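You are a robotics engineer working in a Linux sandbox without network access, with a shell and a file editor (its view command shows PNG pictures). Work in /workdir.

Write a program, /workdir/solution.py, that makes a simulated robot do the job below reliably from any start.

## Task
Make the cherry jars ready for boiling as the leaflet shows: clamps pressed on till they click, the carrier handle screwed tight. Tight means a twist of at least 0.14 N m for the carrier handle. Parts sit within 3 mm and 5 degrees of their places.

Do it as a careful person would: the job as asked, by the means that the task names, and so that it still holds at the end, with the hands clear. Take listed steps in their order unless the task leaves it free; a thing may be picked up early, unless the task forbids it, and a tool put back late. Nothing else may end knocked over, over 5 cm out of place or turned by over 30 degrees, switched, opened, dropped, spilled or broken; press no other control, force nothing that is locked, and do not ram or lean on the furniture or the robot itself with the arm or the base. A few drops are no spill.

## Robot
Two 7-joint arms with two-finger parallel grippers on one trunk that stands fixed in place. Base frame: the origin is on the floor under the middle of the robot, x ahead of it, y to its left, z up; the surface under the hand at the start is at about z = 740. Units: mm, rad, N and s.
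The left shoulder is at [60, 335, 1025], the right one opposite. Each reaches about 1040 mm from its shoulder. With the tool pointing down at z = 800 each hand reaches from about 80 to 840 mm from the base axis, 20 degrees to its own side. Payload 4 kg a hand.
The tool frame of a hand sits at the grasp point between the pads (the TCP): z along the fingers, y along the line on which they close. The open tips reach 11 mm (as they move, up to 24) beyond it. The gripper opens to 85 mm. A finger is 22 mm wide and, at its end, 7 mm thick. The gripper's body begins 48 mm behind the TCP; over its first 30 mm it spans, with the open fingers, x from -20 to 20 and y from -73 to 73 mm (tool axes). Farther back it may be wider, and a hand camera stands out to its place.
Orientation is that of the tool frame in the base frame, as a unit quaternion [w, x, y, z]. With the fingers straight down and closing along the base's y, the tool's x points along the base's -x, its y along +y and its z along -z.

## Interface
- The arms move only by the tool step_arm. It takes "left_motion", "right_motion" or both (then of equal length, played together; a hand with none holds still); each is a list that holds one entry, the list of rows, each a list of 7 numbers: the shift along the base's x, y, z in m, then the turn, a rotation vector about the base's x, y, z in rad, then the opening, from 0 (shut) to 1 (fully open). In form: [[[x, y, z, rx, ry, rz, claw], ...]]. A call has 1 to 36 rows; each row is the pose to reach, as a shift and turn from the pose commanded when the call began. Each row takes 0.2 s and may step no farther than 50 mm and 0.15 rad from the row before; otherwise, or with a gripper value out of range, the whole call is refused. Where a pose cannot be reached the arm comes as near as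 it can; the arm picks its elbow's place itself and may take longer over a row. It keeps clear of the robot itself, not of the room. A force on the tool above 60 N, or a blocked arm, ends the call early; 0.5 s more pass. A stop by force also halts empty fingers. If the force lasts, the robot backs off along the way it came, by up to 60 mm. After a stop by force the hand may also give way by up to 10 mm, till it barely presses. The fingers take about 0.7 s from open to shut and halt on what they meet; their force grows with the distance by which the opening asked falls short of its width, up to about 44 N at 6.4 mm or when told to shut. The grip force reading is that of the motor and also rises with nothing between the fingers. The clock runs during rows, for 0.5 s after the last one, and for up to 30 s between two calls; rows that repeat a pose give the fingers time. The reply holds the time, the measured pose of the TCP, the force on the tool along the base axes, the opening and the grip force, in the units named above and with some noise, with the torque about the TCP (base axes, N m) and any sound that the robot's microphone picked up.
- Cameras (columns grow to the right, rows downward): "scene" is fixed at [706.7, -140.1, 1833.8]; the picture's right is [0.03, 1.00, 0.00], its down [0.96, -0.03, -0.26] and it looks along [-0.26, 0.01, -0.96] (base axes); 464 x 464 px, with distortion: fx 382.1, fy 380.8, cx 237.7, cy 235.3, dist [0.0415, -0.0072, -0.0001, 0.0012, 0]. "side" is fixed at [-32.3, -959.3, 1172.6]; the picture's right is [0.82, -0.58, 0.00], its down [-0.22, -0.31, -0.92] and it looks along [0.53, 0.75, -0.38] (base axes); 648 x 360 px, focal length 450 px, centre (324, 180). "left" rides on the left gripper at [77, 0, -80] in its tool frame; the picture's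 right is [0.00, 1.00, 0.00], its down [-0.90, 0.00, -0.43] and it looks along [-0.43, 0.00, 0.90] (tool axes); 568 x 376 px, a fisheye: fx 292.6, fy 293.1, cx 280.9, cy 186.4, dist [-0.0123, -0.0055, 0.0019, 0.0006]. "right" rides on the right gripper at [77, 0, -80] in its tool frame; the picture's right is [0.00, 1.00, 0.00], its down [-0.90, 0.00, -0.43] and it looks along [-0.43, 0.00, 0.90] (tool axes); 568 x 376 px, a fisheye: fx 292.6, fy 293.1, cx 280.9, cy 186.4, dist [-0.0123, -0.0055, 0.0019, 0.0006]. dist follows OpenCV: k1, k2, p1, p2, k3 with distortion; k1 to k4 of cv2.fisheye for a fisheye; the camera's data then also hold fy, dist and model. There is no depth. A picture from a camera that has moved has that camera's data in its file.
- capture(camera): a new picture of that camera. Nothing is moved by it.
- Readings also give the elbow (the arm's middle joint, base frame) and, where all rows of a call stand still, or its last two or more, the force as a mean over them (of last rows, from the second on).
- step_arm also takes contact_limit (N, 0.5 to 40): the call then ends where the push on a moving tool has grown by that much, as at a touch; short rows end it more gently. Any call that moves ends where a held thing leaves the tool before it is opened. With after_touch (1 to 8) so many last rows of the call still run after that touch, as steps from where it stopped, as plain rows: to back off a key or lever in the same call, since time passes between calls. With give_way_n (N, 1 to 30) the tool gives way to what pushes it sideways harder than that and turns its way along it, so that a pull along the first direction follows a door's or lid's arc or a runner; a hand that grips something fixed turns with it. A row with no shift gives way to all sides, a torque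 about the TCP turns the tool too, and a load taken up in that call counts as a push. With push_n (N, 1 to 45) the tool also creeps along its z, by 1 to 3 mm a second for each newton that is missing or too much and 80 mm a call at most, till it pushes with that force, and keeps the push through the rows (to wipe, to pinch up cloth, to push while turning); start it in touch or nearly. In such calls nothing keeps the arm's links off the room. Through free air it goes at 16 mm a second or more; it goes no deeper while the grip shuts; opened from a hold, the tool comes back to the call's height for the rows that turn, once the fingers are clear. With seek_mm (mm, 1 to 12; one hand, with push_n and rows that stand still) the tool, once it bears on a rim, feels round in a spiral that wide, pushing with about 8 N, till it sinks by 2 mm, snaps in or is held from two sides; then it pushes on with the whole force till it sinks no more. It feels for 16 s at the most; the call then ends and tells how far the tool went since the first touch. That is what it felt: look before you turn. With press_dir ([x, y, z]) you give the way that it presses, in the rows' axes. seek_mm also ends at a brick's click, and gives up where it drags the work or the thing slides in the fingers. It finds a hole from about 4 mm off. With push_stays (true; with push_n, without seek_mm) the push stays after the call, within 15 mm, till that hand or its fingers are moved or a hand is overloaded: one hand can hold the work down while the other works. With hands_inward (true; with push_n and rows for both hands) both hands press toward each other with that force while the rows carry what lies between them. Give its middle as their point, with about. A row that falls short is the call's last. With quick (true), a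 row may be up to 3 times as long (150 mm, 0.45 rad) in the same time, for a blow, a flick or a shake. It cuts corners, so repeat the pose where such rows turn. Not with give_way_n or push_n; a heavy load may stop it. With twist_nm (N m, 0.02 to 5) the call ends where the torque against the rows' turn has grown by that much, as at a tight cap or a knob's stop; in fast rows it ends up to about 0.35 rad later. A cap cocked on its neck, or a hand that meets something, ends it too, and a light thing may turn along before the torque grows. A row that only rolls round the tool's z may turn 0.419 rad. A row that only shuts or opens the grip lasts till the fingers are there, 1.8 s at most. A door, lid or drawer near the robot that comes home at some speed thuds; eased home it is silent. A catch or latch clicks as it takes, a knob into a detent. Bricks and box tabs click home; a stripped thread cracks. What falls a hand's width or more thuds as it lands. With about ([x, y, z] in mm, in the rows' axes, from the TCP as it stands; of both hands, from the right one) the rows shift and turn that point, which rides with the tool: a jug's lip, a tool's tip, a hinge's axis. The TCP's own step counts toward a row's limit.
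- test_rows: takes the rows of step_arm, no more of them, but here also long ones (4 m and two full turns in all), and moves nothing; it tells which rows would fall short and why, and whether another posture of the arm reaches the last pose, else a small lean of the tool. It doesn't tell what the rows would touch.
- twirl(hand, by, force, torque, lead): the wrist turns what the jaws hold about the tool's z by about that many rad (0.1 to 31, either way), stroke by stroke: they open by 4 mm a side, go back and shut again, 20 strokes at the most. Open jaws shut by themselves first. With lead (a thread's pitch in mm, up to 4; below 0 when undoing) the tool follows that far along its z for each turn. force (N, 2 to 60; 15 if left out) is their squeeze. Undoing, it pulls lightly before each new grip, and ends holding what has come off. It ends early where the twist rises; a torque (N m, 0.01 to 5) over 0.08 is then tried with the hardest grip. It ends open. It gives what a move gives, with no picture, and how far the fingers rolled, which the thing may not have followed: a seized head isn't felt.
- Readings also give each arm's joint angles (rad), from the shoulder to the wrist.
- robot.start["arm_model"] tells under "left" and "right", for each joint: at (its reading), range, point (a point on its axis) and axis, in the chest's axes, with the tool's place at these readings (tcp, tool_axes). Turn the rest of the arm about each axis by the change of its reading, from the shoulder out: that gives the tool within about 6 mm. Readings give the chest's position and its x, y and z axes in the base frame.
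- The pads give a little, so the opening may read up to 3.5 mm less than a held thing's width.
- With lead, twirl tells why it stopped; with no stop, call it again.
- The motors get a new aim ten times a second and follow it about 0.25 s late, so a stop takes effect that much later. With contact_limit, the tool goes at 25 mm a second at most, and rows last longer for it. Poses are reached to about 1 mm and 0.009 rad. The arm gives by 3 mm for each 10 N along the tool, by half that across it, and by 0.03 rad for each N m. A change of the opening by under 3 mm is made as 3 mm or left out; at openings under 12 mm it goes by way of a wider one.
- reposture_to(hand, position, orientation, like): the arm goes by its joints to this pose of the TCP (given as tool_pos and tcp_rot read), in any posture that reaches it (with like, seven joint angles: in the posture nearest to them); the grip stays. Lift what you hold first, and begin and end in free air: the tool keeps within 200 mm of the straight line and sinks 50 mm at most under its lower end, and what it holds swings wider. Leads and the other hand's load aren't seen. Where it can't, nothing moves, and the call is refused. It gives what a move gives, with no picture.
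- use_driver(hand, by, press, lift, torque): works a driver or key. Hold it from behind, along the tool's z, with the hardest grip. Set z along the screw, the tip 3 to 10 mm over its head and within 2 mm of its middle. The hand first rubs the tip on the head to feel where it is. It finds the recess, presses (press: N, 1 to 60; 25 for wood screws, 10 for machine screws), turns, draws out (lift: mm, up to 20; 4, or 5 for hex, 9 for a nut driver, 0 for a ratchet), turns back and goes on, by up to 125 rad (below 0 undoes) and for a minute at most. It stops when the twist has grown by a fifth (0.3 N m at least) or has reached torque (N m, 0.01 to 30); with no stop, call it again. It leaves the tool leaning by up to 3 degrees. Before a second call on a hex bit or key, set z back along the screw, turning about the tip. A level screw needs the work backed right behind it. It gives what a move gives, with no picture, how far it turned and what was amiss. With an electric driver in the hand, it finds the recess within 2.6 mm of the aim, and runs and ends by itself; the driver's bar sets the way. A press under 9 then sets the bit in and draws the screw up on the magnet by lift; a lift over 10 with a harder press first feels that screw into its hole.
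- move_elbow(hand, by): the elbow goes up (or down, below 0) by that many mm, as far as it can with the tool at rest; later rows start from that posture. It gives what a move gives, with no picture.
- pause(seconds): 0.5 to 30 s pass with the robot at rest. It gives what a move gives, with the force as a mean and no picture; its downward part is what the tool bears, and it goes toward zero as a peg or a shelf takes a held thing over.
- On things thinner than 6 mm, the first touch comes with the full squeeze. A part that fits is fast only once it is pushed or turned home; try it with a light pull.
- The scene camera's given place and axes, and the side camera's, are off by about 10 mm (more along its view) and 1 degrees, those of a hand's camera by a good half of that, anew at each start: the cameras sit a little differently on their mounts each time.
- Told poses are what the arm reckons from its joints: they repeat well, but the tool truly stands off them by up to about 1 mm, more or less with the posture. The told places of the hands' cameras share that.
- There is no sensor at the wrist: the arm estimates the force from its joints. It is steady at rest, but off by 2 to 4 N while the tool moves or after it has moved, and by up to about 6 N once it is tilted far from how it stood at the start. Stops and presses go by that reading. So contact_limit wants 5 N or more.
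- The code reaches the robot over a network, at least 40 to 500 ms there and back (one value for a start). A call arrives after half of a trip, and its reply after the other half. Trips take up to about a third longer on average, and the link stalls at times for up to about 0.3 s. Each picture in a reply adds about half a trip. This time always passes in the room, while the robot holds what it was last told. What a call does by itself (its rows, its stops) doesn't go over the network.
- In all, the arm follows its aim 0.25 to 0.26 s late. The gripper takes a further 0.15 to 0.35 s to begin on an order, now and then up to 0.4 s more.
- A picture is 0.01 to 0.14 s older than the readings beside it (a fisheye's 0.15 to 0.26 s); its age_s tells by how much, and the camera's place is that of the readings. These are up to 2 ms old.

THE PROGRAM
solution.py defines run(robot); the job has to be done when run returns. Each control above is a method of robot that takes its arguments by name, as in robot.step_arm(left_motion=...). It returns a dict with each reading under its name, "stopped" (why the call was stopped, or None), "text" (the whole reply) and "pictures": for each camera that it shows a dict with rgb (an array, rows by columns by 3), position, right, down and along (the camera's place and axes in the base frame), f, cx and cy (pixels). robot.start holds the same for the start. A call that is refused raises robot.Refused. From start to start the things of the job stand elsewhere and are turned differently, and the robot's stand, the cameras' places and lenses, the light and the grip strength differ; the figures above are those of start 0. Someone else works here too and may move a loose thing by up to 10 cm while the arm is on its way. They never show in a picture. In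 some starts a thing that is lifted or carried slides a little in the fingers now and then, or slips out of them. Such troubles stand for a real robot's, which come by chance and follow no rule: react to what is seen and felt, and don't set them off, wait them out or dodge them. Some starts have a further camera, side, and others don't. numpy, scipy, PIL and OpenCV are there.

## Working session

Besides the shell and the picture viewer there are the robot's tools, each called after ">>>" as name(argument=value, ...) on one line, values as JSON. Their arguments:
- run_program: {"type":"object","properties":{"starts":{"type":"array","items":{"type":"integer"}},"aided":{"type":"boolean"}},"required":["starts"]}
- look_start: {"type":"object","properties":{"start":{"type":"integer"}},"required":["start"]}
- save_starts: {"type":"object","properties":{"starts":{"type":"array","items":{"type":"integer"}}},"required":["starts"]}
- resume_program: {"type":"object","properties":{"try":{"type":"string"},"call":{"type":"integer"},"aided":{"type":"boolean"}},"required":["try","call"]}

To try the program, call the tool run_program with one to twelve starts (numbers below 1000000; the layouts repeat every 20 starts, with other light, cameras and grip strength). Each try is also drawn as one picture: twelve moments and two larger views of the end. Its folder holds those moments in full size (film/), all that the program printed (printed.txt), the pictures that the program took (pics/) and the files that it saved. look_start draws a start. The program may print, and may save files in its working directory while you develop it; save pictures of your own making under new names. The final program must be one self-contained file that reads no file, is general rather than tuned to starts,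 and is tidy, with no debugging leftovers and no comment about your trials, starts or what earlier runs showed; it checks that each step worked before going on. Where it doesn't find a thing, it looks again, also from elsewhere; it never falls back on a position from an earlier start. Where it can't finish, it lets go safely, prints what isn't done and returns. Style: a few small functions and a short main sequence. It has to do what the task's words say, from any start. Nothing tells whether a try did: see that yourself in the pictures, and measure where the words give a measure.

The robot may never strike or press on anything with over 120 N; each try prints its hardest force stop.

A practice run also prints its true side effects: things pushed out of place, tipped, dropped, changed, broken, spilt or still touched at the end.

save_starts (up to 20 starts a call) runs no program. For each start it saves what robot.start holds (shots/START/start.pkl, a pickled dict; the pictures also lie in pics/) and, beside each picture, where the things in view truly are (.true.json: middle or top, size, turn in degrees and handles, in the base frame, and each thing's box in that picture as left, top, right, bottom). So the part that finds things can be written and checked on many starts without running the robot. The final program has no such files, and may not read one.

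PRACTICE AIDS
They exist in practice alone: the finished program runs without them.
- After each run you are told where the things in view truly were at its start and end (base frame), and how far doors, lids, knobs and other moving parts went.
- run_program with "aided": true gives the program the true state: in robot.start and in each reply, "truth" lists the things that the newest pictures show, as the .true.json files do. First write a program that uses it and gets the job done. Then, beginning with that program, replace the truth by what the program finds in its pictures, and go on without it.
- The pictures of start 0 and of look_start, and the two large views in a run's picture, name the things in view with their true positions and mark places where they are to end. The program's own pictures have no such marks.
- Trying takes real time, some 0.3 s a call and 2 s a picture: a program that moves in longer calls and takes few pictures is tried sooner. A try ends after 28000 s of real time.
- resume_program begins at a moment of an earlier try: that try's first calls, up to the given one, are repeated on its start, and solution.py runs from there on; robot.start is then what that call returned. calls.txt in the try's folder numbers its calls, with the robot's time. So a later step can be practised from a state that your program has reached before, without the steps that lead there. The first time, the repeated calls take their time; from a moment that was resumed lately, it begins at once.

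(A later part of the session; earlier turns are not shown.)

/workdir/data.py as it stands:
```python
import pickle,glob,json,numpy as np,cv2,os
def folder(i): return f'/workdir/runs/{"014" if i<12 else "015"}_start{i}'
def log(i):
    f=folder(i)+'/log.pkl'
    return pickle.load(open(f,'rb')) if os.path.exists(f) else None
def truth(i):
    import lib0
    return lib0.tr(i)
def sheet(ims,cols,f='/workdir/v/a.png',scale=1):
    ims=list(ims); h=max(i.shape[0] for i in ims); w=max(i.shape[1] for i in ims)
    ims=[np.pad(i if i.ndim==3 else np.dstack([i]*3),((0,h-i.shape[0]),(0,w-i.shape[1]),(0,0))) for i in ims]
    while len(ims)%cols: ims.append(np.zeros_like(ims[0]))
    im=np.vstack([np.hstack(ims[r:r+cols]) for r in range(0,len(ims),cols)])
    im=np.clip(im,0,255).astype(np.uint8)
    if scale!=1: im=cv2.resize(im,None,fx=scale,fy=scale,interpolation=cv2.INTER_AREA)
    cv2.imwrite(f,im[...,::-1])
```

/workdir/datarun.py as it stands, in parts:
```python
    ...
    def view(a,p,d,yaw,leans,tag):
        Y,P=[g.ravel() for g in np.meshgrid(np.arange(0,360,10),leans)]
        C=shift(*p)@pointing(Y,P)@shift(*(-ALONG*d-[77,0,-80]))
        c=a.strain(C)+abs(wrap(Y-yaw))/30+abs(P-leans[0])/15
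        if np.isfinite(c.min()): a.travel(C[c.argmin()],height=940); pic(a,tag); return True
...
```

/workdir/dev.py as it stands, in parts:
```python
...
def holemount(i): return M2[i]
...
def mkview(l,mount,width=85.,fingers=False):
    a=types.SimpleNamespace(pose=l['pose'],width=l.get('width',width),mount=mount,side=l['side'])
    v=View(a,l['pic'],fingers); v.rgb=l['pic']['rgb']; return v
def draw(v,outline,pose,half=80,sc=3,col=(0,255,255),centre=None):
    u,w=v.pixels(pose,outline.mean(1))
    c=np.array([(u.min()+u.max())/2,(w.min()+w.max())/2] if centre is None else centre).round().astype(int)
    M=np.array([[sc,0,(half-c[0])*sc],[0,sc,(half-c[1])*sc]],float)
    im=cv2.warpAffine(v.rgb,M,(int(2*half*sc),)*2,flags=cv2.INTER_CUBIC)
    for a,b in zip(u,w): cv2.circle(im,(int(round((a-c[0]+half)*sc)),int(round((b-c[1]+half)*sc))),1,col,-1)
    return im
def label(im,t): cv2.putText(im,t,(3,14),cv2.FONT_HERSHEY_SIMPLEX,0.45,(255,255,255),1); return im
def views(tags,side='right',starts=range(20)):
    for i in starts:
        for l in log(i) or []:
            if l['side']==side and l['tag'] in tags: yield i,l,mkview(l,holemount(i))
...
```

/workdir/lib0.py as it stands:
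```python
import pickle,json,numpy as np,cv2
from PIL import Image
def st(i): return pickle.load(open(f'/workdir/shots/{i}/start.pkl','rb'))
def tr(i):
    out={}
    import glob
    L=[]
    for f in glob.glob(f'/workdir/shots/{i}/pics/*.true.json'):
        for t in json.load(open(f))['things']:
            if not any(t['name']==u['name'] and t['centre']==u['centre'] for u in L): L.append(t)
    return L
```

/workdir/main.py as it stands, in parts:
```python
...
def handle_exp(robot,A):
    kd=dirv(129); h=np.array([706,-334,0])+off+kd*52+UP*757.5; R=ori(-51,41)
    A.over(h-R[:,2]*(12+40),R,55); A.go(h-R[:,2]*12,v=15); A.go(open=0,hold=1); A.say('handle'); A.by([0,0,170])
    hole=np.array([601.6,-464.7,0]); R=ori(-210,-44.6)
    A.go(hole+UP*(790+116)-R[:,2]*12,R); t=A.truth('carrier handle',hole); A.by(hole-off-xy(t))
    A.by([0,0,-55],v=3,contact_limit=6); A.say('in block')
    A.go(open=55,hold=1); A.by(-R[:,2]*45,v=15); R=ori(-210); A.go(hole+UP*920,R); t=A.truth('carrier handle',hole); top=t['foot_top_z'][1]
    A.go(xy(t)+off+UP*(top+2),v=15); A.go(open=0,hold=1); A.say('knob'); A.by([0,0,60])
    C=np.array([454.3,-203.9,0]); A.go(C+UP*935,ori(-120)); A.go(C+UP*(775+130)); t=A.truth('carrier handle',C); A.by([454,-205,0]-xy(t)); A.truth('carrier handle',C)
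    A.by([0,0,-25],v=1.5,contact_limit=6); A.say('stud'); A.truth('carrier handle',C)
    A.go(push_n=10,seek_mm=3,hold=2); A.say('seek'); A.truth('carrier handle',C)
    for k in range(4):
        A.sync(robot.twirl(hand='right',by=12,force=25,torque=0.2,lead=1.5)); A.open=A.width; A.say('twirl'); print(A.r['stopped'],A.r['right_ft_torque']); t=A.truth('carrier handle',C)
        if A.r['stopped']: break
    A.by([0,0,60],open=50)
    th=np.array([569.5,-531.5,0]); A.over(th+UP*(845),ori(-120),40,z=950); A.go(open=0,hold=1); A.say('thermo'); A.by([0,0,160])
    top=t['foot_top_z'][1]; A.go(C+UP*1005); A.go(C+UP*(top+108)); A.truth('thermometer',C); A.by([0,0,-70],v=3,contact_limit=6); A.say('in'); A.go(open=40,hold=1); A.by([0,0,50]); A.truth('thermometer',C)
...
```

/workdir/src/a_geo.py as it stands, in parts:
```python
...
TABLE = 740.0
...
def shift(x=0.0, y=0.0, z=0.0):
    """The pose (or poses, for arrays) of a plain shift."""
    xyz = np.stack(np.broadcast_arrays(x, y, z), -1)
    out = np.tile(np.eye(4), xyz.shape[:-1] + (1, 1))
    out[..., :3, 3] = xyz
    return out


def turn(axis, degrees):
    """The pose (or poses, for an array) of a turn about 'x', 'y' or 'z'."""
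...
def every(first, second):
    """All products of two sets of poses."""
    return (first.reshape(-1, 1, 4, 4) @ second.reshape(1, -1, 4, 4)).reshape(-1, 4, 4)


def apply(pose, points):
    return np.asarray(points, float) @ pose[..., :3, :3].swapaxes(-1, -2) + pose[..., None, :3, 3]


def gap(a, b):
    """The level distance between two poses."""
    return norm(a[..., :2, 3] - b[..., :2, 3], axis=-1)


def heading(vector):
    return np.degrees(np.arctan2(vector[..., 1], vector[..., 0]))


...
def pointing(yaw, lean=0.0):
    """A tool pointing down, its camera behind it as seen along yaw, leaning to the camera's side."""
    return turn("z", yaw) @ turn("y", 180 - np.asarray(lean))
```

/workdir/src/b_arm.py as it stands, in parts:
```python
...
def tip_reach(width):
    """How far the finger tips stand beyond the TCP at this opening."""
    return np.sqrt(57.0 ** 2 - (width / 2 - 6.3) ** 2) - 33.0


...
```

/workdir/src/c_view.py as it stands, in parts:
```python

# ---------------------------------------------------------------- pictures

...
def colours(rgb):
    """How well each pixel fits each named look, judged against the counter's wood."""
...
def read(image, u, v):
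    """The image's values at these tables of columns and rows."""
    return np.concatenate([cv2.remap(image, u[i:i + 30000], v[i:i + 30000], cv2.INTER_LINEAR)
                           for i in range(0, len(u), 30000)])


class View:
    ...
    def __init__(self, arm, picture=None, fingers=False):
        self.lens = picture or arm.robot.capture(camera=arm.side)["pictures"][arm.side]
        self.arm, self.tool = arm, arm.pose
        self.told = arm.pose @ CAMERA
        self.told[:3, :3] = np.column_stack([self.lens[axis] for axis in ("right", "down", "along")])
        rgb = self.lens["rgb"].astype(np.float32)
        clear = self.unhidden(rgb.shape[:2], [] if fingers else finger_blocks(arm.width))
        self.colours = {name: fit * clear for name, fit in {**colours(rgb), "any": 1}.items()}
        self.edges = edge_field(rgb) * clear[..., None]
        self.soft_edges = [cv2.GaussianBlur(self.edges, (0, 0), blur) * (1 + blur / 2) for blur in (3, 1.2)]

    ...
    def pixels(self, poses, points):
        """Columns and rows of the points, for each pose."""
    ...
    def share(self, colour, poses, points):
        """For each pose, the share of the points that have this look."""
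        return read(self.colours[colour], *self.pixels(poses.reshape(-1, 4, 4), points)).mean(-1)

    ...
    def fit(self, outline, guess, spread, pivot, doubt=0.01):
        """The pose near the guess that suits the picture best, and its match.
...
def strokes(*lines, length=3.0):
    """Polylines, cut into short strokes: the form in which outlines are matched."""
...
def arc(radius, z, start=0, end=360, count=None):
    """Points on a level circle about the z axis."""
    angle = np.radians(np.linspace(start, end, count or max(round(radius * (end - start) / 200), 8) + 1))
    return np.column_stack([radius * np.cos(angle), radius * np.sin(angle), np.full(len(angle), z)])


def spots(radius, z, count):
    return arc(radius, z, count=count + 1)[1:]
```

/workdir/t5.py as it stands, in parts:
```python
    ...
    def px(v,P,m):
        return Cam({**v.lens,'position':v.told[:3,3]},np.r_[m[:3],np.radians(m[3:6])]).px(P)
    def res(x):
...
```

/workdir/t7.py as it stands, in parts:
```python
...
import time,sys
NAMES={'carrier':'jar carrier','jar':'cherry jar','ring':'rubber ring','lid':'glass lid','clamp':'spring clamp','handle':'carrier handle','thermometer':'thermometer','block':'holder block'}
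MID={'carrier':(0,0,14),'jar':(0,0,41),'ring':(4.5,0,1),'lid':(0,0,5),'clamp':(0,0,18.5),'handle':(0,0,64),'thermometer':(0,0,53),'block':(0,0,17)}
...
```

View /workdir/v/a.png

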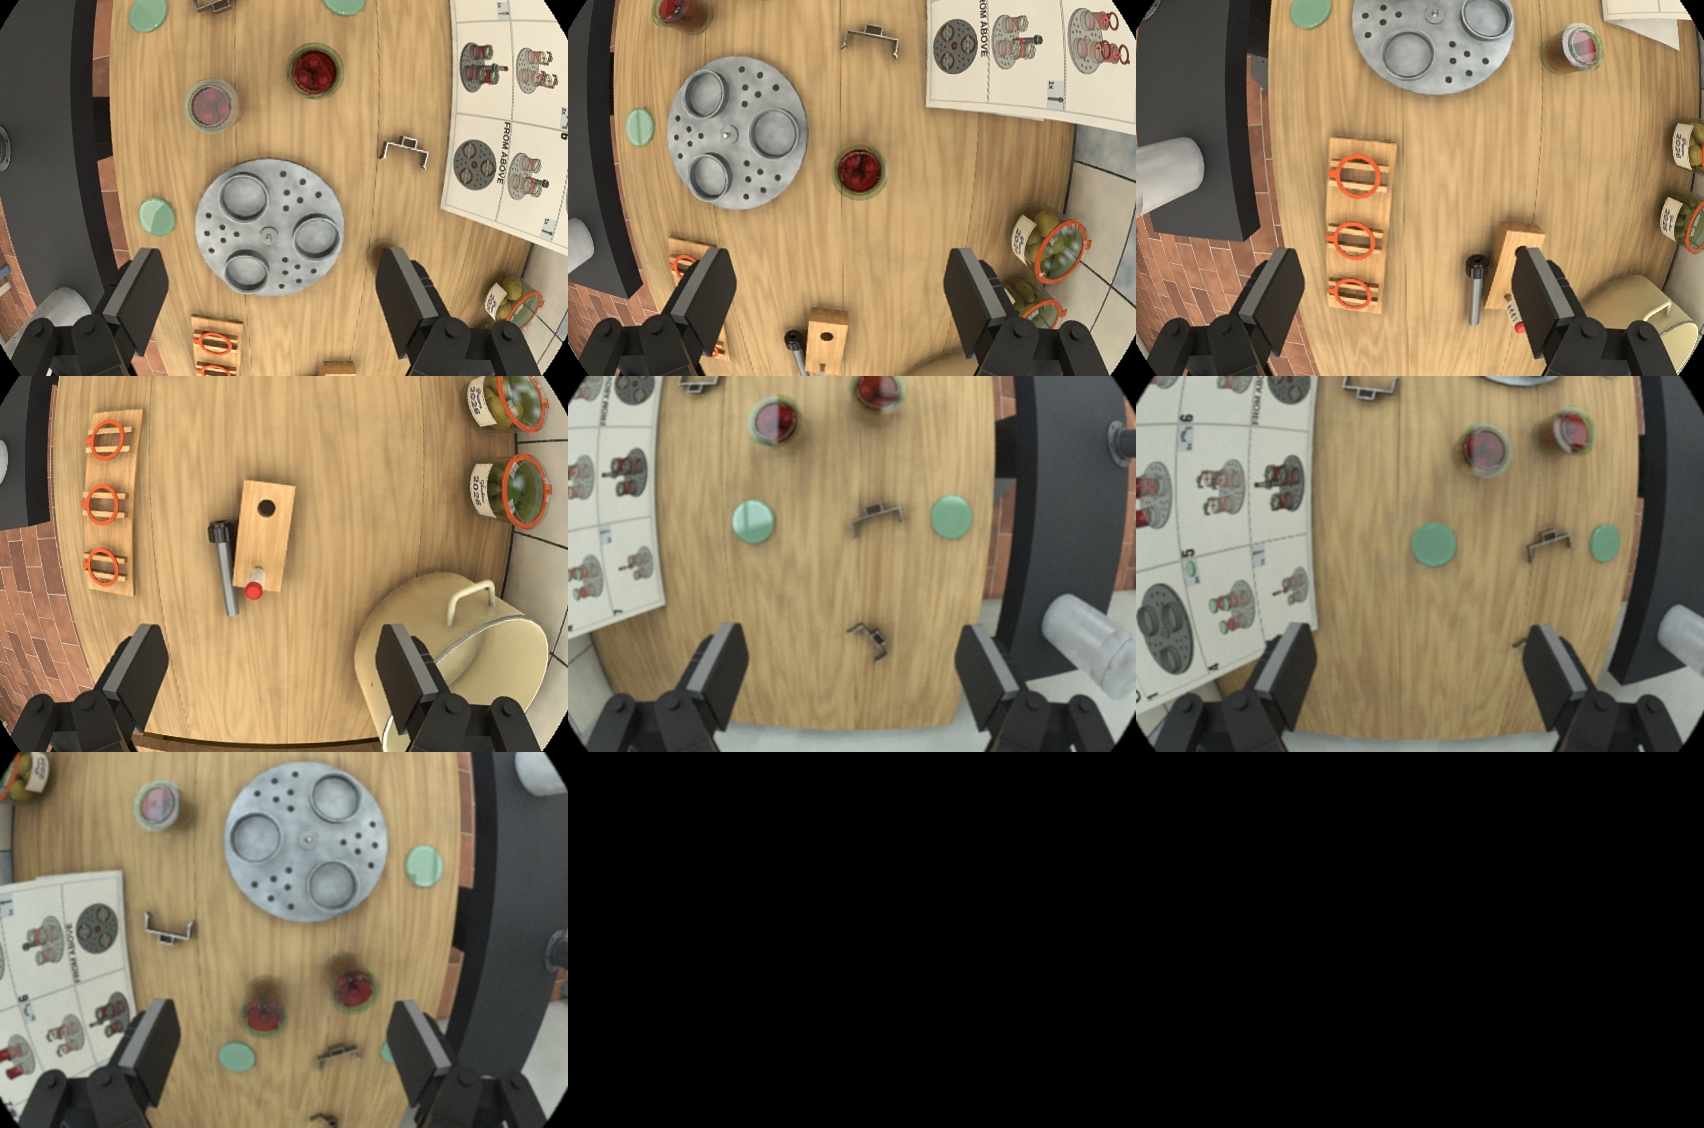

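```bash
cd /workdir; cat > t9.py <<'E'
from data import *
import lib0
ims=[]
for i in range(20):
    s=lib0.st(i); p=s['pictures']['scene']; im=p['rgb'].copy()
    R=np.array([p['right'],p['down'],p['along']])
    # rectify onto table plane
    X,Y=np.meshgrid(np.arange(180,1100,4.),np.arange(-950,480,4.),indexing='ij')
    P=(np.dstack([X,Y,0*X+740])-p['position'])@R.T
    u=P[...,0]/P[...,2]*p['f']+p['cx']; v=P[...,1]/P[...,2]*p['f']+p['cy']
    o=cv2.remap(im,u.astype('f4'),v.astype('f4'),1)
    for x in (700,800): o[int((x-180)/4),::4]=(0,255,255)
    for y in (-600,0): o[::4,int((y+950)/4)]=(0,255,255)
    cv2.putText(o,str(i),(3,14),0,0.5,(255,255,0),1); ims.append(o)
    print(i,set(t['foot_top_z'][0] for t in truth(i) if t['name'] in('cherry jar','jar carrier')),[(t['centre'],t['size'],t['yaw']) for t in truth(i) if t['name']=='leaflet'][:1],[(t['centre'][:2]) for t in truth(i) if t['name']=='jar carrier'])
sheet(ims,5)
E
python t9.py
```

```text
0 {740.0} [([840.0, -9.0, 873.0], [420.0, 193.0, 265.0], -99.0)] [[454.0, -205.0]]
1 {740.0} [([788.0, 136.0, 873.0], [420.0, 193.0, 265.0], -100.0)] [[468.0, -177.0]]
2 {740.0} [] [[468.0, -148.0]]
3 {740.0} [] [[500.0, -285.0]]
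4 {740.0} [] [[490.0, -220.0]]
5 {740.0} [] [[490.0, -220.0]]
6 {740.0} [([821.0, -48.0, 873.0], [420.0, 193.0, 265.0], -91.0)] [[540.0, -220.0]]
7 {740.0} [([773.0, 127.0, 873.0], [420.0, 193.0, 265.0], -94.0)] [[488.0, -300.0]]
8 {740.0} [] [[727.0, -284.0]]
9 {740.0} [] [[564.0, -189.0]]
10 {740.0} [] [[625.0, -271.0]]
11 {740.0} [] [[414.0, -240.0]]
12 {740.0} [] [[678.0, -347.0]]
13 {740.0} [([782.0, -6.0, 873.0], [420.0, 193.0, 265.0], -91.0)] [[482.0, -248.0]]
14 {740.0} [] [[540.0, -170.0]]
15 {740.0} [] [[526.0, -287.0]]
16 {740.0} [] [[565.0, -214.0]]
17 {740.0} [([794.0, 101.0, 873.0], [420.0, 193.0, 265.0], -91.0)] [[461.0, -256.0]]
18 {740.0} [] [[632.0, -213.0]]
19 {740.0} [] [[509.0, -176.0]]
```

View /workdir/v/a.png

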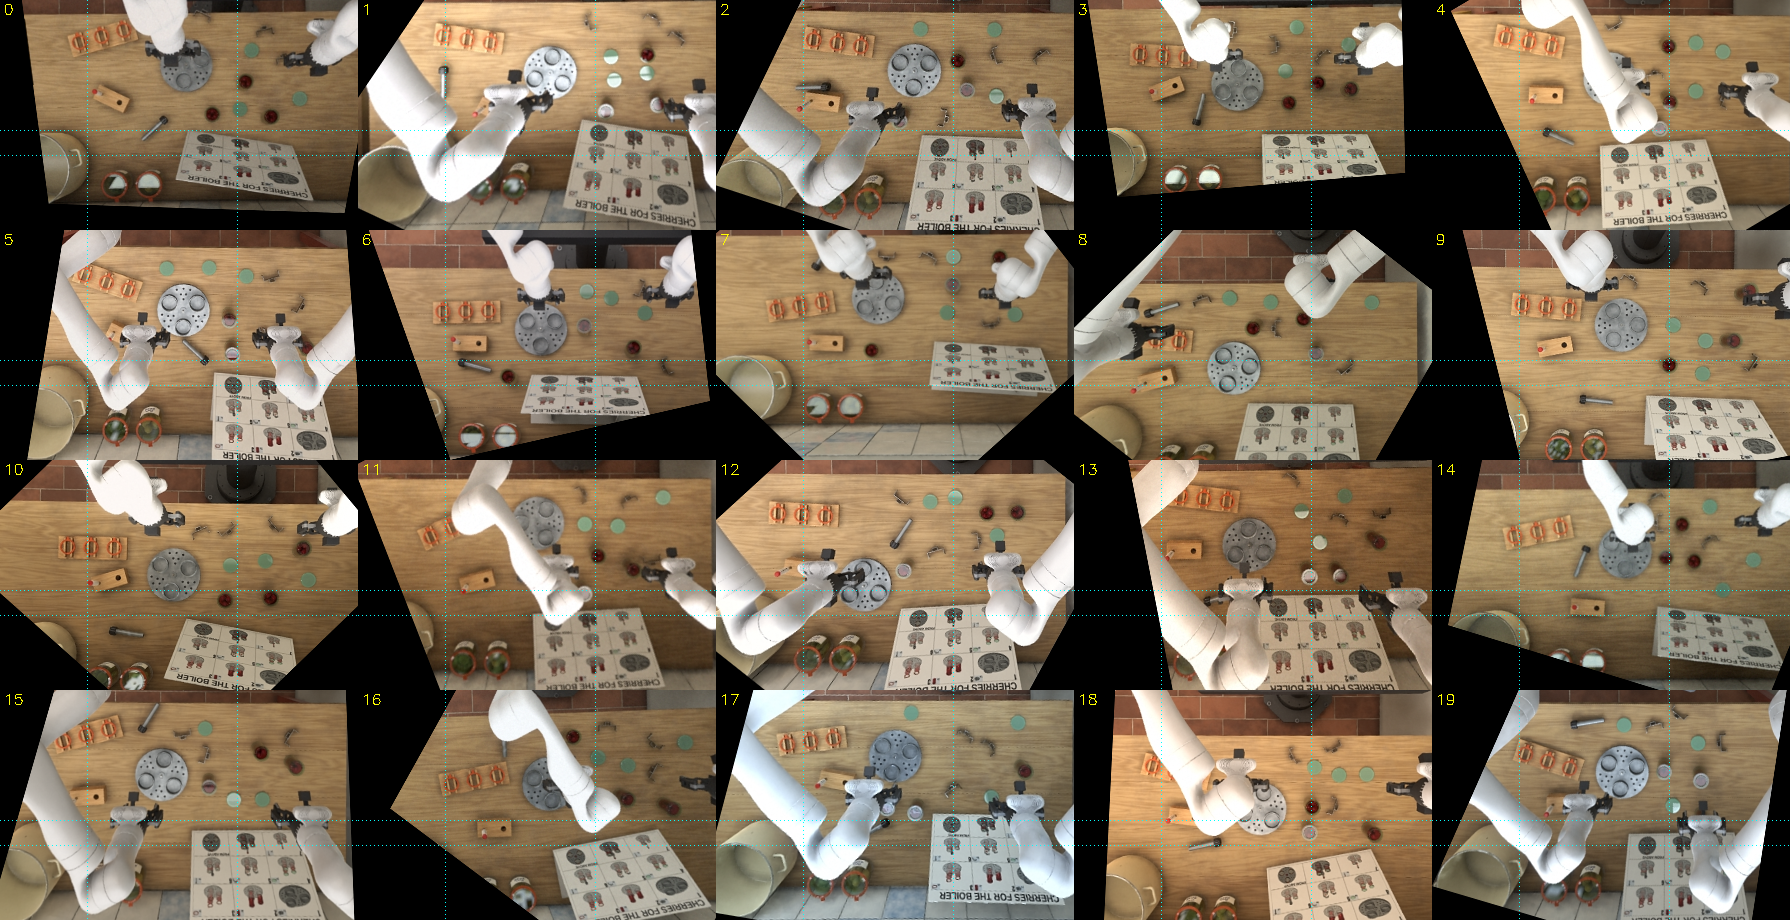

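```bash
cd /workdir; python - <<'E'
import re
s=open('src/c_view.py').read()
s=s.replace('''for name, fit in {**colours(rgb), "any": 1}.items()}''','''for name, fit in colours(rgb).items()}''')
open('src/c_view.py','w').write(s)
E
cat > src/d_kinds.py <<'E'


# ------------------------------------------------------------------- parts

@dataclass(eq=False)
class Kind:
    """A kind of part, in its own frame: upright, with the origin in the middle of its foot."""
    name: str
    turns: int          # how many turns about its z axis leave it the same
    solids: list        # (half length, half width, corner radius, bottom, top)
    outline: np.ndarray = None                  # of a round part: as seen from its +x side
    marks: list = None                          # (colour, points): its core, what is round that, and more
    rests: np.ndarray = field(default_factory=lambda: shift()[None])    # how it lies, from a spot on the counter
    grasps: list = ()                           # (tool pose, width); the first is the one that fits it

    def alike(self, poses):
        """The same poses, in all turns that make no difference."""
        return every(poses, turn("z", np.arange(self.turns) * 360 / self.turns))

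    def seen_from(self, eye, pose):
        """The outline that the part shows to the eye."""
        if self.turns < ROUND:
            return self.outline
        return apply(turn("z", heading(apply(inv(pose), [eye])[0])), self.outline)


@dataclass(eq=False)
class Part:
    kind: Kind
    pose: np.ndarray
    fitted: bool = False


def both_sides(*lines):
    return [np.array(line) * [1, side, 1] for line in lines for side in (1, -1)]


def clamp_profile(out):
    """The clamp's sheet as seen edge on, moved outward by so much."""
    leg = np.array([(34.5 + out, 7, 1), (31.75 + out, 7, 5), (31.75 + out, 7, 24 + out)])
    loop = np.array([(10.3 + out, 7, 25), (10.3 + out, 7, 36.5 + out)])
    return [np.vstack([half, half[::-1] * [-1, 1, 1]]) for half in (leg, loop)]


def cylinder(radius, bottom, top):
    return radius, radius, radius, bottom, top


def grasps(width, tips, yaw=0):
    """Grasps that put the finger tips at (x, y, z) with a lean, the camera on either side."""
    return [(shift(*tip) @ pointing(yaw, lean) @ turn("z", roll) @ shift(z=-tip_reach(width)), width)
            for *tip, lean in tips for roll in (0, 180)]


ROUND = 24
FINGERS = strokes(*both_sides([(10.6, 49.6, -26), (10.6, 49.6, 8), (10.6, 44.4, 8), (10.6, 44.4, -26)],
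                              [(6.4, 42.4, 10.2), (-8.2, 42.4, 10.2)], [(-10.2, 42.4, 8), (-10.2, 42.4, -26)]), length=2)
HOLES = every(turn("z", [30, 150, 270]), turn("z", [0, 9, -9, 0, 18, -18]) @ shift([45, 65, 65, 87, 87, 87], 0, 10))
HOLE = strokes(arc(4.15, 0))

CARRIER = Kind("carrier", 3, [cylinder(105, 0, 28)], apply(HOLES, HOLE.reshape(-1, 3)).reshape(-1, 2, 3),
               [("grey", np.vstack([spots(100, 10, 12), spots(20, 10, 4)])), ("wood", spots(118, 10, 16)),
                ("pit", HOLES[:, :3, 3])])
JAR = Kind("jar", ROUND, [cylinder(30, 0, 83)], strokes(arc(30, 75.3), arc(21.5, 71), arc(26.5, 0, -60, 60)),
           [("red", np.vstack([spots(19, 71, 8), spots(8, 71, 3)])), ("wood", spots(38, 75, 12))],
           grasps=grasps(59, [(0, 0, 56, 0), (4.9, 0, 56.6, 15), (9.5, 0, 58.5, 30)]))
RING = Kind("ring", 1, [cylinder(29, 0, 2)],
            strokes(arc(29.2, 1, 12, 348), arc(23.3, 1), [(30, 5, 1), (38.2, 5, 1), (38.2, -5, 1), (30, -5, 1)]),
            [("red", spots(26, 1, 12)), ("wood", spots(55, -10, 12)), ("red", [(32, 0, 1), (35, 2, 1), (35, -2, 1)]),
             ("wood", spots(14, 0, 6))],
            shift(z=[22]), grasps(10, [(42, 0, -8, 0)])[:1])
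LID = Kind("lid", ROUND, [cylinder(29, 0, 11)], strokes(arc(27.5, 11, 90, 270), arc(28.75, 0, -90, 90)),
           [("green", np.vstack([spots(25, 8, 12), spots(10, 11, 3)])), ("wood", spots(37, 6, 12))],
           grasps=grasps(58, [(0, 0, 2.1, 0), (0, 0, 3.8, 12)]))
CLAMP = Kind("clamp", 2, [(36, 7, 0, 0, 25), (11, 7, 0, 24, 37)], strokes(*clamp_profile(1), *clamp_profile(-1)),
             [("glint", [(0, 7, 24)]), ("wood", spots(22, 0, 12)[:, [0, 2, 1]] * [2, 1, 1.4] + [0, -7, 24]),
              ("glint", strokes(*clamp_profile(0), length=8).mean(1))],
             np.array([shift(y=24, z=7) @ turn("x", 90)]),
             grasps(22, [(0, 0, 25.5, 0), (0, 0, 27, 15), (0, 2.3, 30.8, 45), (0, -5.3, 36.8, 90)], -90))
HANDLE = Kind("handle", ROUND, [cylinder(9, 0, 104), cylinder(16.5, 104, 128)],
              strokes(*both_sides([(0, 9, 0), (0, 9, 104)], [(0, 16.5, 104), (0, 16.5, 128)]),
                      arc(9, 0, -90, 90), arc(16.5, 104, -90, 90), arc(16.5, 128, -90, 90)),
              [("other", spots(11, 0, 8)[:, [2, 0, 1]] + [0, 0, 116]), ("wood", spots(30, 0, 12)[:, [2, 0, 1]] + [0, 0, 116]),
               ("grey", [(0, 0, z) for z in range(6, 100, 12)]),
               ("wood", [(0, y, z) for y in (-18, 18) for z in (0, 30, 60)] + [(0, 0, -10)])],
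              np.array([shift(z=17.5) @ turn("y", -85.7) @ shift(z=-116)]),
              grasps(33, [(0, 0, 107, 0), (-7.8, 0, 108.1, -45)]) + grasps(18, [(-7.5, 0, z, -86) for z in (12, 70)]))
THERMOMETER = Kind("thermometer", ROUND, [cylinder(4, 0, 52), cylinder(9, 52, 106)],
                   strokes(arc(6, 106), arc(9, 103, 90, 270), arc(9, 95, -80, 80), *both_sides([(0, 9, 54), (0, 9, 100)])),
                   [("red", spots(6, 103, 6)), ("wood", spots(17, 100, 12)), ("grey", [(0, 0, 56), (0, 0, 66)])],
                   shift(z=[5]), grasps(18, [(0, 0, 76, 0), (4, 0, 76, 15)]))
BLOCK = Kind("block", 1, [(65, 30, 0, 0, 35)],
             strokes(arc(10.25, 35) + [35, 0, 0], [(65, 30, 35), (-65, 30, 35), (-65, -30, 35), (65, -30, 35), (65, 30, 35)]),
             [("pit", spots(7, 35, 6) + [35, 0, 0]), ("wood", spots(16, 35, 12) + [35, 0, 0]),
              ("other", [(-40, 0, 35), (-40, 0, 70)])], shift([-35]))
NEEDED = {CARRIER: 1, JAR: 3, RING: 3, LID: 3, BLOCK: 1, THERMOMETER: 1, HANDLE: 1, CLAMP: 3}


def upright(pose):
    return pose[2, 2] > 0.7


def clearance(points, parts):
    """Each point's distance from the nearest of these parts."""
    nearest = np.full(points.shape[:-1], 999.0)
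    for part in parts:
        x, y, z = np.moveaxis(apply(inv(part.pose), points), -1, 0)
        for length, width, corner, bottom, top in part.kind.solids:
            aside = np.hypot(np.maximum(abs(x) - length + corner, 0), np.maximum(abs(y) - width + corner, 0)) - corner
            nearest = np.minimum(nearest, np.hypot(np.maximum(aside, 0), z - np.clip(z, bottom, top)))
    return nearest


def likeness(view, marks, poses):
    """For each pose, how well the colours there agree with the marks."""
    return np.prod([view.share(colour, poses, points) for colour, points in marks], axis=0) ** (1 / len(marks))


def locate(view, kind, guess, leeway=3.0):
    """The pose of a part that rests near the guess, and how well its outline matches there."""
    turning = leeway * (kind.turns < ROUND or not upright(guess))
    pivot = shift(*apply(guess, kind.outline.mean((0, 1))[None])[0])
    return view.fit(kind.seen_from(view.eye, guess), guess, [leeway, leeway, 0, 0, 0, turning], pivot)


def search(view, kind, middle, radius):
    """The parts of this kind that the view may show near this place, as (score, pose, eye)."""
    steps = np.arange(-radius, radius + 1, 3.0)
    grid = shift(middle[0] + steps[:, None], middle[1] + steps, TABLE).reshape(-1, 4, 4)
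    found = []
    for rest in kind.rests:
        core, around = (view.share(colour, grid, apply(rest, points)) for colour, points in kind.marks[:2])
        likely = np.argsort(-core * around)[:min(1500, 1 + np.sum((core > 0.55) & (around > 0.4)))]
        yaws = np.arange(0, 360 / kind.turns if upright(rest) else 360, 15 if kind.turns == ROUND and upright(rest) else 4)
        poses = every(grid[likely], turn("z", yaws) @ rest)
        fits = likeness(view, kind.marks, poses)
        for _ in range(5):
            best = fits.argmax()
            if fits[best] < 0.55:
                break
            pose, match = locate(view, kind, poses[best])
            found.append((match * fits[best] ** 2, pose, view.eye))
            fits[gap(poses @ inv(rest), poses[best] @ inv(rest)) < 30] = 0
    return found


def pick_out(kind, found, known):
    """The best of the finds that does not lie in line with a known part, or None."""
    for score, pose, eye in sorted(found, key=lambda find: -find[0]):
        core = apply(pose, kind.marks[0][1]).mean(0)
        sight = np.linspace(eye, eye + (core - eye) * (eye[2] - TABLE) / (eye[2] - core[2]), 100)
        if score > 0.15 and clearance(sight, [p for p in known if p.kind is not BLOCK]).min() > 3:
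            return pose
    return None
E
cat > t7.py <<'E'
from dev import *
import time,sys
NAMES={'carrier':'jar carrier','jar':'cherry jar','ring':'rubber ring','lid':'glass lid','clamp':'spring clamp','handle':'carrier handle','thermometer':'thermometer','block':'holder block'}
MID={'carrier':(0,0,14),'jar':(0,0,41),'ring':(4.5,0,1),'lid':(0,0,5),'clamp':(0,0,18.5),'handle':(0,0,64),'thermometer':(0,0,53),'block':(0,0,17)}
T={k.name:0 for k in NEEDED}; TP={k.name:[] for k in NEEDED}; FP={k.name:[] for k in NEEDED}; E={k.name:[] for k in NEEDED}
for i in eval(os.environ.get('S','range(20)')):
    L=log(i)
    if not L: continue
    tr=truth(i)+[t for l in L for t in l['truth'] if t['name']=='holder block'][:1]
    ml=None; F={k:[] for k in NEEDED}
    for n,l in enumerate(L):
        if l['tag']!='survey': continue
        if l['side']=='left' and ml is None:
            v=mkview(l,np.eye(4),fingers=True); fp,m=v.fit(FINGERS,v.tool,[6,6,6,0,0,0],v.tool,0); ml=inv(v.told)@v.tool@inv(fp)@v.told
        v=mkview(l,holemount(i) if l['side']=='right' else ml)
        for k in NEEDED:
            t0=time.time(); F[k]+=search(v,k,v.eye,330); T[k.name]+=time.time()-t0
    known=[]
    for k,cnt in NEEDED.items():
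        tt=[t for t in tr if t['name']==NAMES[k.name]]
        for j in range(cnt+1):
            p=pick_out(k,F[k],known)
            if p is None:
                if j<cnt: print(i,'missing',k.name)
                break
            sc=[round(float(f[0]),2) for f in F[k] if f[1] is p][0]
            c=apply(p,[MID[k.name]])[0]; d=min([norm(c[:2]-t['centre'][:2]) for t in tt]+[999])
            rec=(sc,i,int(c[0]),int(c[1]),int(d))
            if j==cnt: FP[k.name].append(rec); break
            known.append(Part(k,p))
            if d<12: TP[k.name].append(rec); E[k.name].append(d)
            else: print(i,'WRONG',k.name,rec)
for k in NEEDED:
    n=k.name; s=sorted(TP[n])
    print(n,'time %.1f'%(T[n]),'err',np.percentile(E[n],[50,95]).round(1),'median',s[len(s)//2][0],'worst',s[:3]); print('   FP',len(FP[n]),sorted(FP[n])[::-1][:4])
E
export OMP_NUM_THREADS=1; (S='range(0,10)' python t7.py > o1 2>&1 &); S='range(10,20)' python t7.py > o2 2>&1; sleep 15; cat o1 o2
```

```text
0 WRONG clamp (0.31, 0, 920, -657, 847)
2 WRONG block (0.18, 2, 556, -525, 42)
3 missing ring
5 WRONG clamp (0.39, 5, 905, -669, 876)
carrier time 10.9 err [0.7 1. ] median 0.77 worst [(0.68, 7, 488, -299, 0), (0.7, 6, 540, -219, 0), (0.71, 4, 489, -219, 0)]
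   FP 0 []
jar time 6.3 err [1.1 3.2] median 0.5 worst [(0.32, 5, 608, 255, 1), (0.35, 9, 713, -12, 0), (0.36, 4, 351, -2, 2)]
   FP 8 [(0.19, 0, 351, -443, 454), (0.18, 7, 527, -578, 313), (0.18, 5, 408, -504, 474), (0.18, 2, 380, -517, 418)]
ring time 10.1 err [1.1 2. ] median 0.54 worst [(0.19, 1, 322, -579, 10), (0.26, 1, 327, -492, 1), (0.29, 0, 356, -623, 1)]
   FP 0 []
lid time 5.8 err [2.2 3.6] median 0.81 worst [(0.68, 5, 319, -118, 1), (0.7, 2, 306, -124, 2), (0.72, 0, 629, 7, 1)]
   FP 0 []
block time 16.7 err [0.9 1.3] median 0.76 worst [(0.64, 7, 668, -499, 0), (0.65, 3, 515, -563, 1), (0.7, 9, 648, -442, 1)]
   FP 9 [(0.85, 1, 608, -387, 1), (0.79, 4, 548, -466, 0), (0.78, 6, 601, -496, 0), (0.76, 5, 587, -454, 0)]
thermometer time 4.6 err [1.  1.6] median 0.39 worst [(0.23, 9, 656, -483, 1), (0.29, 6, 600, -536, 0), (0.29, 7, 667, -540, 0)]
   FP 6 [(0.35, 5, 667, -125, 377), (0.32, 3, 641, -441, 194), (0.28, 4, 472, -66, 446), (0.21, 9, 409, 129, 659)]
handle time 35.8 err [3.5 9.6] median 0.42 worst [(0.4, 2, 532, -535, 2), (0.4, 4, 714, -417, 4), (0.4, 6, 692, -480, 3)]
   FP 8 [(0.26, 6, 685, -466, 14), (0.21, 5, 658, -175, 7), (0.18, 7, 723, -73, 597), (0.16, 4, 757, -192, 230)]
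clamp time 24.8 err [3.  4.8] median 0.41 worst [(0.33, 2, 409, 173, 3), (0.36, 4, 566, 235, 3), (0.37, 1, 258, 233, 1)]
   FP 6 [(0.38, 5, 464, 239, 2), (0.31, 0, 254, -135, 2), (0.24, 1, 827, -584, 794), (0.23, 7, 283, -508, 244)]
11 missing ring
15 missing ring
17 missing ring
19 WRONG clamp (0.32, 19, 904, -583, 786)
carrier time 11.0 err [0.4 0.9] median 0.85 worst [(0.8, 10, 624, -270, 0), (0.81, 14, 540, -169, 0), (0.82, 16, 565, -214, 0)]
   FP 0 []
jar time 6.4 err [1.6 3.8] median 0.52 worst [(0.25, 16, 376, -132, 1), (0.32, 10, 718, -66, 0), (0.35, 10, 707, 99, 1)]
   FP 8 [(0.2, 19, 499, -389, 379), (0.2, 15, 374, -479, 416), (0.2, 11, 415, -478, 479), (0.19, 16, 536, -384, 299)]
ring time 9.1 err [0.8 1.6] median 0.57 worst [(0.23, 18, 460, -629, 4), (0.28, 14, 474, -598, 1), (0.4, 11, 422, -574, 1)]
   FP 0 []
lid time 5.8 err [2.6 4.3] median 0.82 worst [(0.68, 16, 424, 319, 4), (0.7, 11, 316, 255, 3), (0.72, 15, 341, -115, 1)]
   FP 0 []
block time 16.3 err [0.7 4.2] median 0.75 worst [(0.26, 14, 763, -315, 6), (0.71, 11, 636, -473, 0), (0.72, 17, 551, -480, 0)]
   FP 9 [(0.85, 19, 625, -401, 0), (0.78, 15, 605, -570, 0), (0.76, 16, 725, -434, 1), (0.75, 13, 491, -493, 0)]
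thermometer time 4.4 err [1.1 1.4] median 0.38 worst [(0.29, 19, 626, -440, 0), (0.3, 11, 646, -513, 1), (0.36, 10, 661, -551, 1)]
   FP 8 [(0.22, 13, 682, -345, 269), (0.18, 17, 806, -102, 493), (0.18, 11, 618, -263, 250), (0.17, 16, 359, -356, 385)]
handle time 36.9 err [3.3 9. ] median 0.47 worst [(0.41, 11, 651, -260, 1), (0.41, 18, 773, -430, 1), (0.43, 14, 578, -338, 3)]
   FP 8 [(0.3, 13, 692, -367, 12), (0.22, 15, 279, -313, 29), (0.19, 11, 767, -201, 131), (0.18, 17, 815, -100, 247)]
clamp time 26.3 err [2.7 7.1] median 0.4 worst [(0.27, 13, 371, 282, 2), (0.31, 10, 447, -63, 2), (0.35, 10, 419, 122, 3)]
   FP 3 [(0.31, 19, 394, 214, 3), (0.2, 11, 444, -510, 469), (0.2, 10, 332, -221, 131)]
```

```bash
cd /workdir; cat > t9.py <<'E'
from dev import *
ims=[]
for i in (2,14):
    L=log(i); t=[t for l in L for t in l['truth'] if t['name']=='holder block'][0]; print(t)
    for l in L[:4]:
        v=mkview(l,holemount(i))
        for yaw in (0,180):
            p=shift(*t['centre'][:2],740)@turn('z',t['yaw']+yaw)
            print(i,yaw,[round(float(v.share(c,p,q)[0]),2) for c,q in BLOCK.marks],end=' | ')
        print()
        F=search(v,BLOCK,v.eye,330)
        if F: ims.append(label(draw(v,BLOCK.outline,F[0][1],60,2.5),'%.2f'%F[0][0]))
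for i,l,v in views(['carrier handle'],starts=range(0,12)):
    F=search(v,HANDLE,v.eye,150)
    if F:
        s,p,e=max(F,key=lambda f:f[0]); t=nearest(l,'carrier handle')
        print(i,(inv(p)@[*t['centre'],1])[:3].round(1),round(s,2))
        ims.append(draw(v,HANDLE.seen_from(v.eye,p),p,150,1))
sheet(ims,5)
E
python t9.py
```

```text
{'name': 'holder block', 'centre': [583.0, -492.0, 757.0], 'size': [130.0, 60.0, 35.0], 'yaw': -98.0, 'tilt': 0, 'foot_top_z': [740.0, 775.0]}
2 0 [0.0, 0.0, 0.0] | 2 180 [0.0, 0.0, 0.0] | 
2 0 [0.18, 0.93, 0.5] | 2 180 [1.0, 1.0, 0.5] | 
2 0 [0.22, 0.55, 0.0] | 2 180 [0.0, 0.41, 0.9] | 
2 0 [0.0, 0.86, 1.0] | 2 180 [1.0, 1.0, 0.96] | 
{'name': 'holder block', 'centre': [757.0, -316.0, 757.0], 'size': [130.0, 60.0, 35.0], 'yaw': -95.0, 'tilt': 0, 'foot_top_z': [740.0, 775.0]}
14 0 [0.0, 0.0, 0.0] | 14 180 [0.0, 0.0, 0.0] | 
14 0 [0.17, 0.5, 0.5] | 14 180 [0.71, 0.75, 0.46] | 
14 0 [0.35, 0.95, 0.5] | 14 180 [1.0, 1.0, 0.97] | 
14 0 [0.17, 0.79, 0.5] | 14 180 [1.0, 0.83, 0.75] | 
0 [ 0.5 -2.6 62.5] 0.41
1 [-0.7  2.9 64.7] 0.48
2 [ 0.4 -5.1 63.6] 0.41
3 [ 0.4 -7.  63.5] 0.39
4 [-0.5 -0.1 63.1] 0.53
5 [ 0.4 -1.4 64.3] 0.33
6 [-0.6  2.  64.1] 0.45
7 [-0.5  2.9 63.2] 0.55
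9 [-0.5 -2.4 62.7] 0.37
10 [-0.6 -1.9 64.3] 0.62
11 [ 0.5  0.9 63.1] 0.59
```

View /workdir/v/a.png

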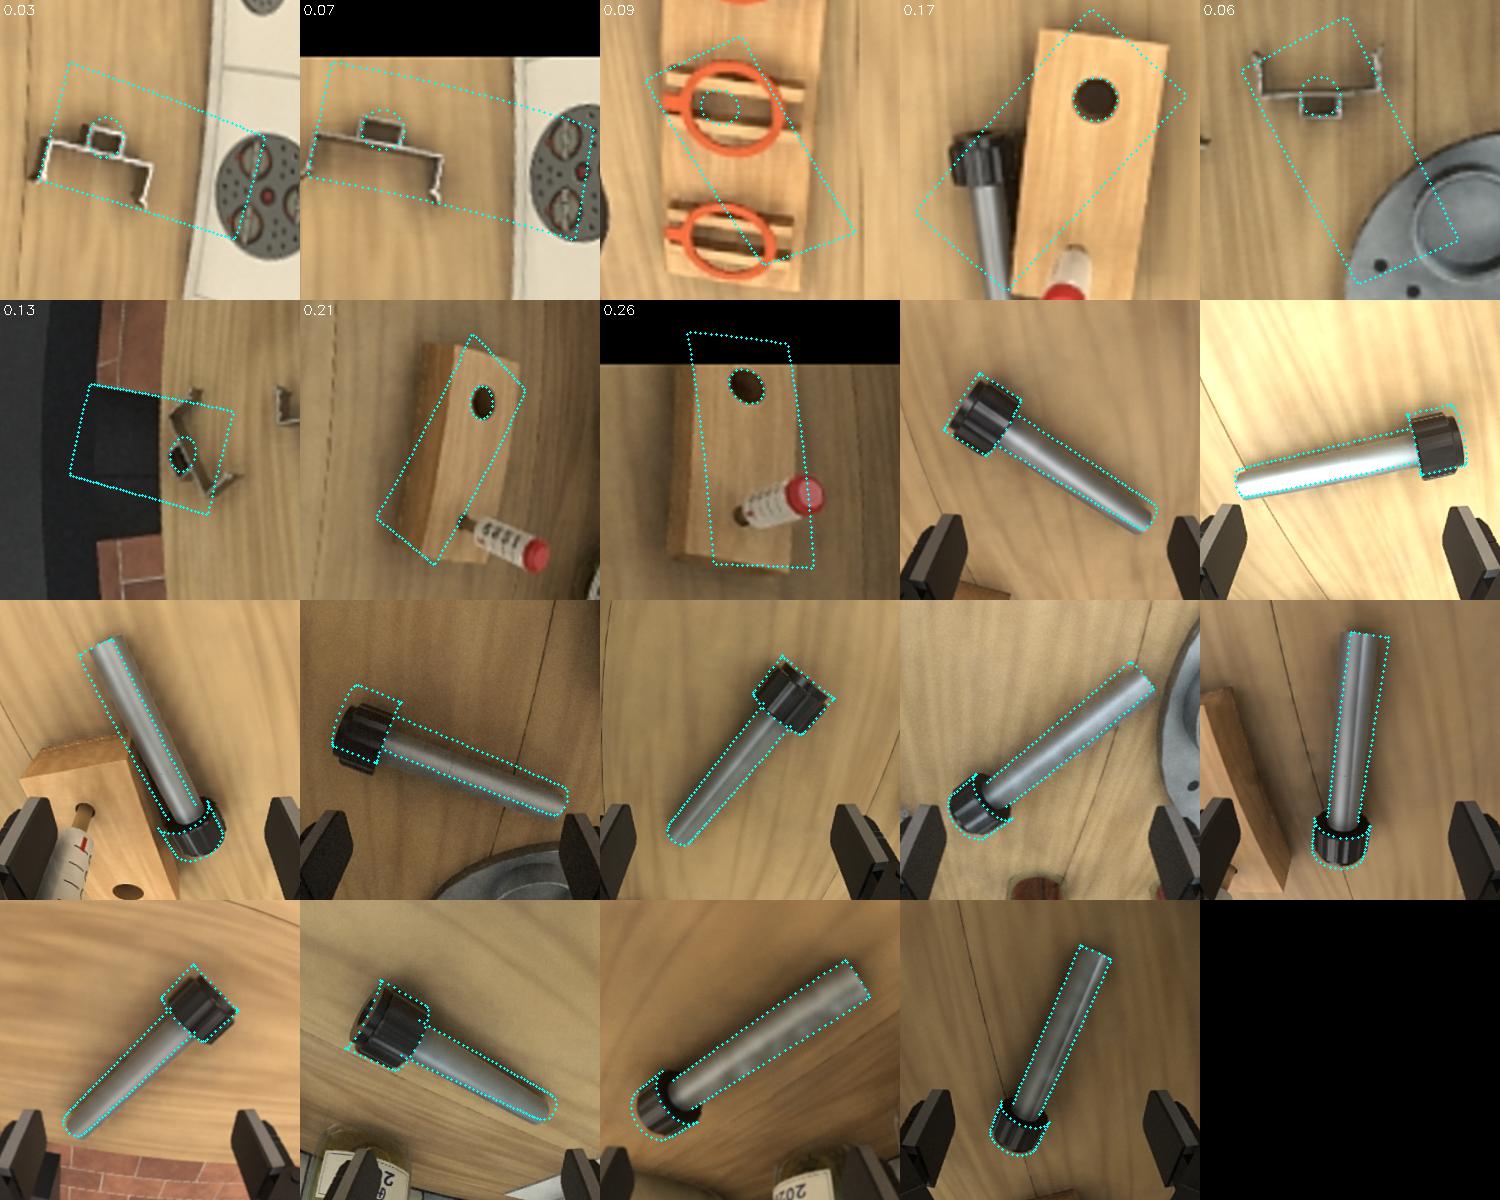

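```bash
cd /workdir; cat > t9.py <<'E'
from dev import *
ims=[]
for i,l,v in views(['carrier handle'],starts=(0,1,2,3,5,9)):
    F=search(v,HANDLE,v.eye,150)
    s,p,e=max(F,key=lambda f:f[0]); t=nearest(l,'carrier handle')
    u,w=v.pixels(shift(*t['centre']),[(0,0,0)]); c=(u[0],w[0]); o=np.zeros((1,2,3))+[0,0,0]
    rgb=v.rgb
    ims.append(draw(v,o,shift(*t['centre']),125,1.6,centre=c))
    v.rgb=np.dstack([v.colours['wood'],v.colours['pit'],v.colours['grey']])*255
    ims.append(draw(v,o,shift(*t['centre']),125,1.6,centre=c))
sheet(ims,4)
E
python t9.py
```

```text
(no output)
```

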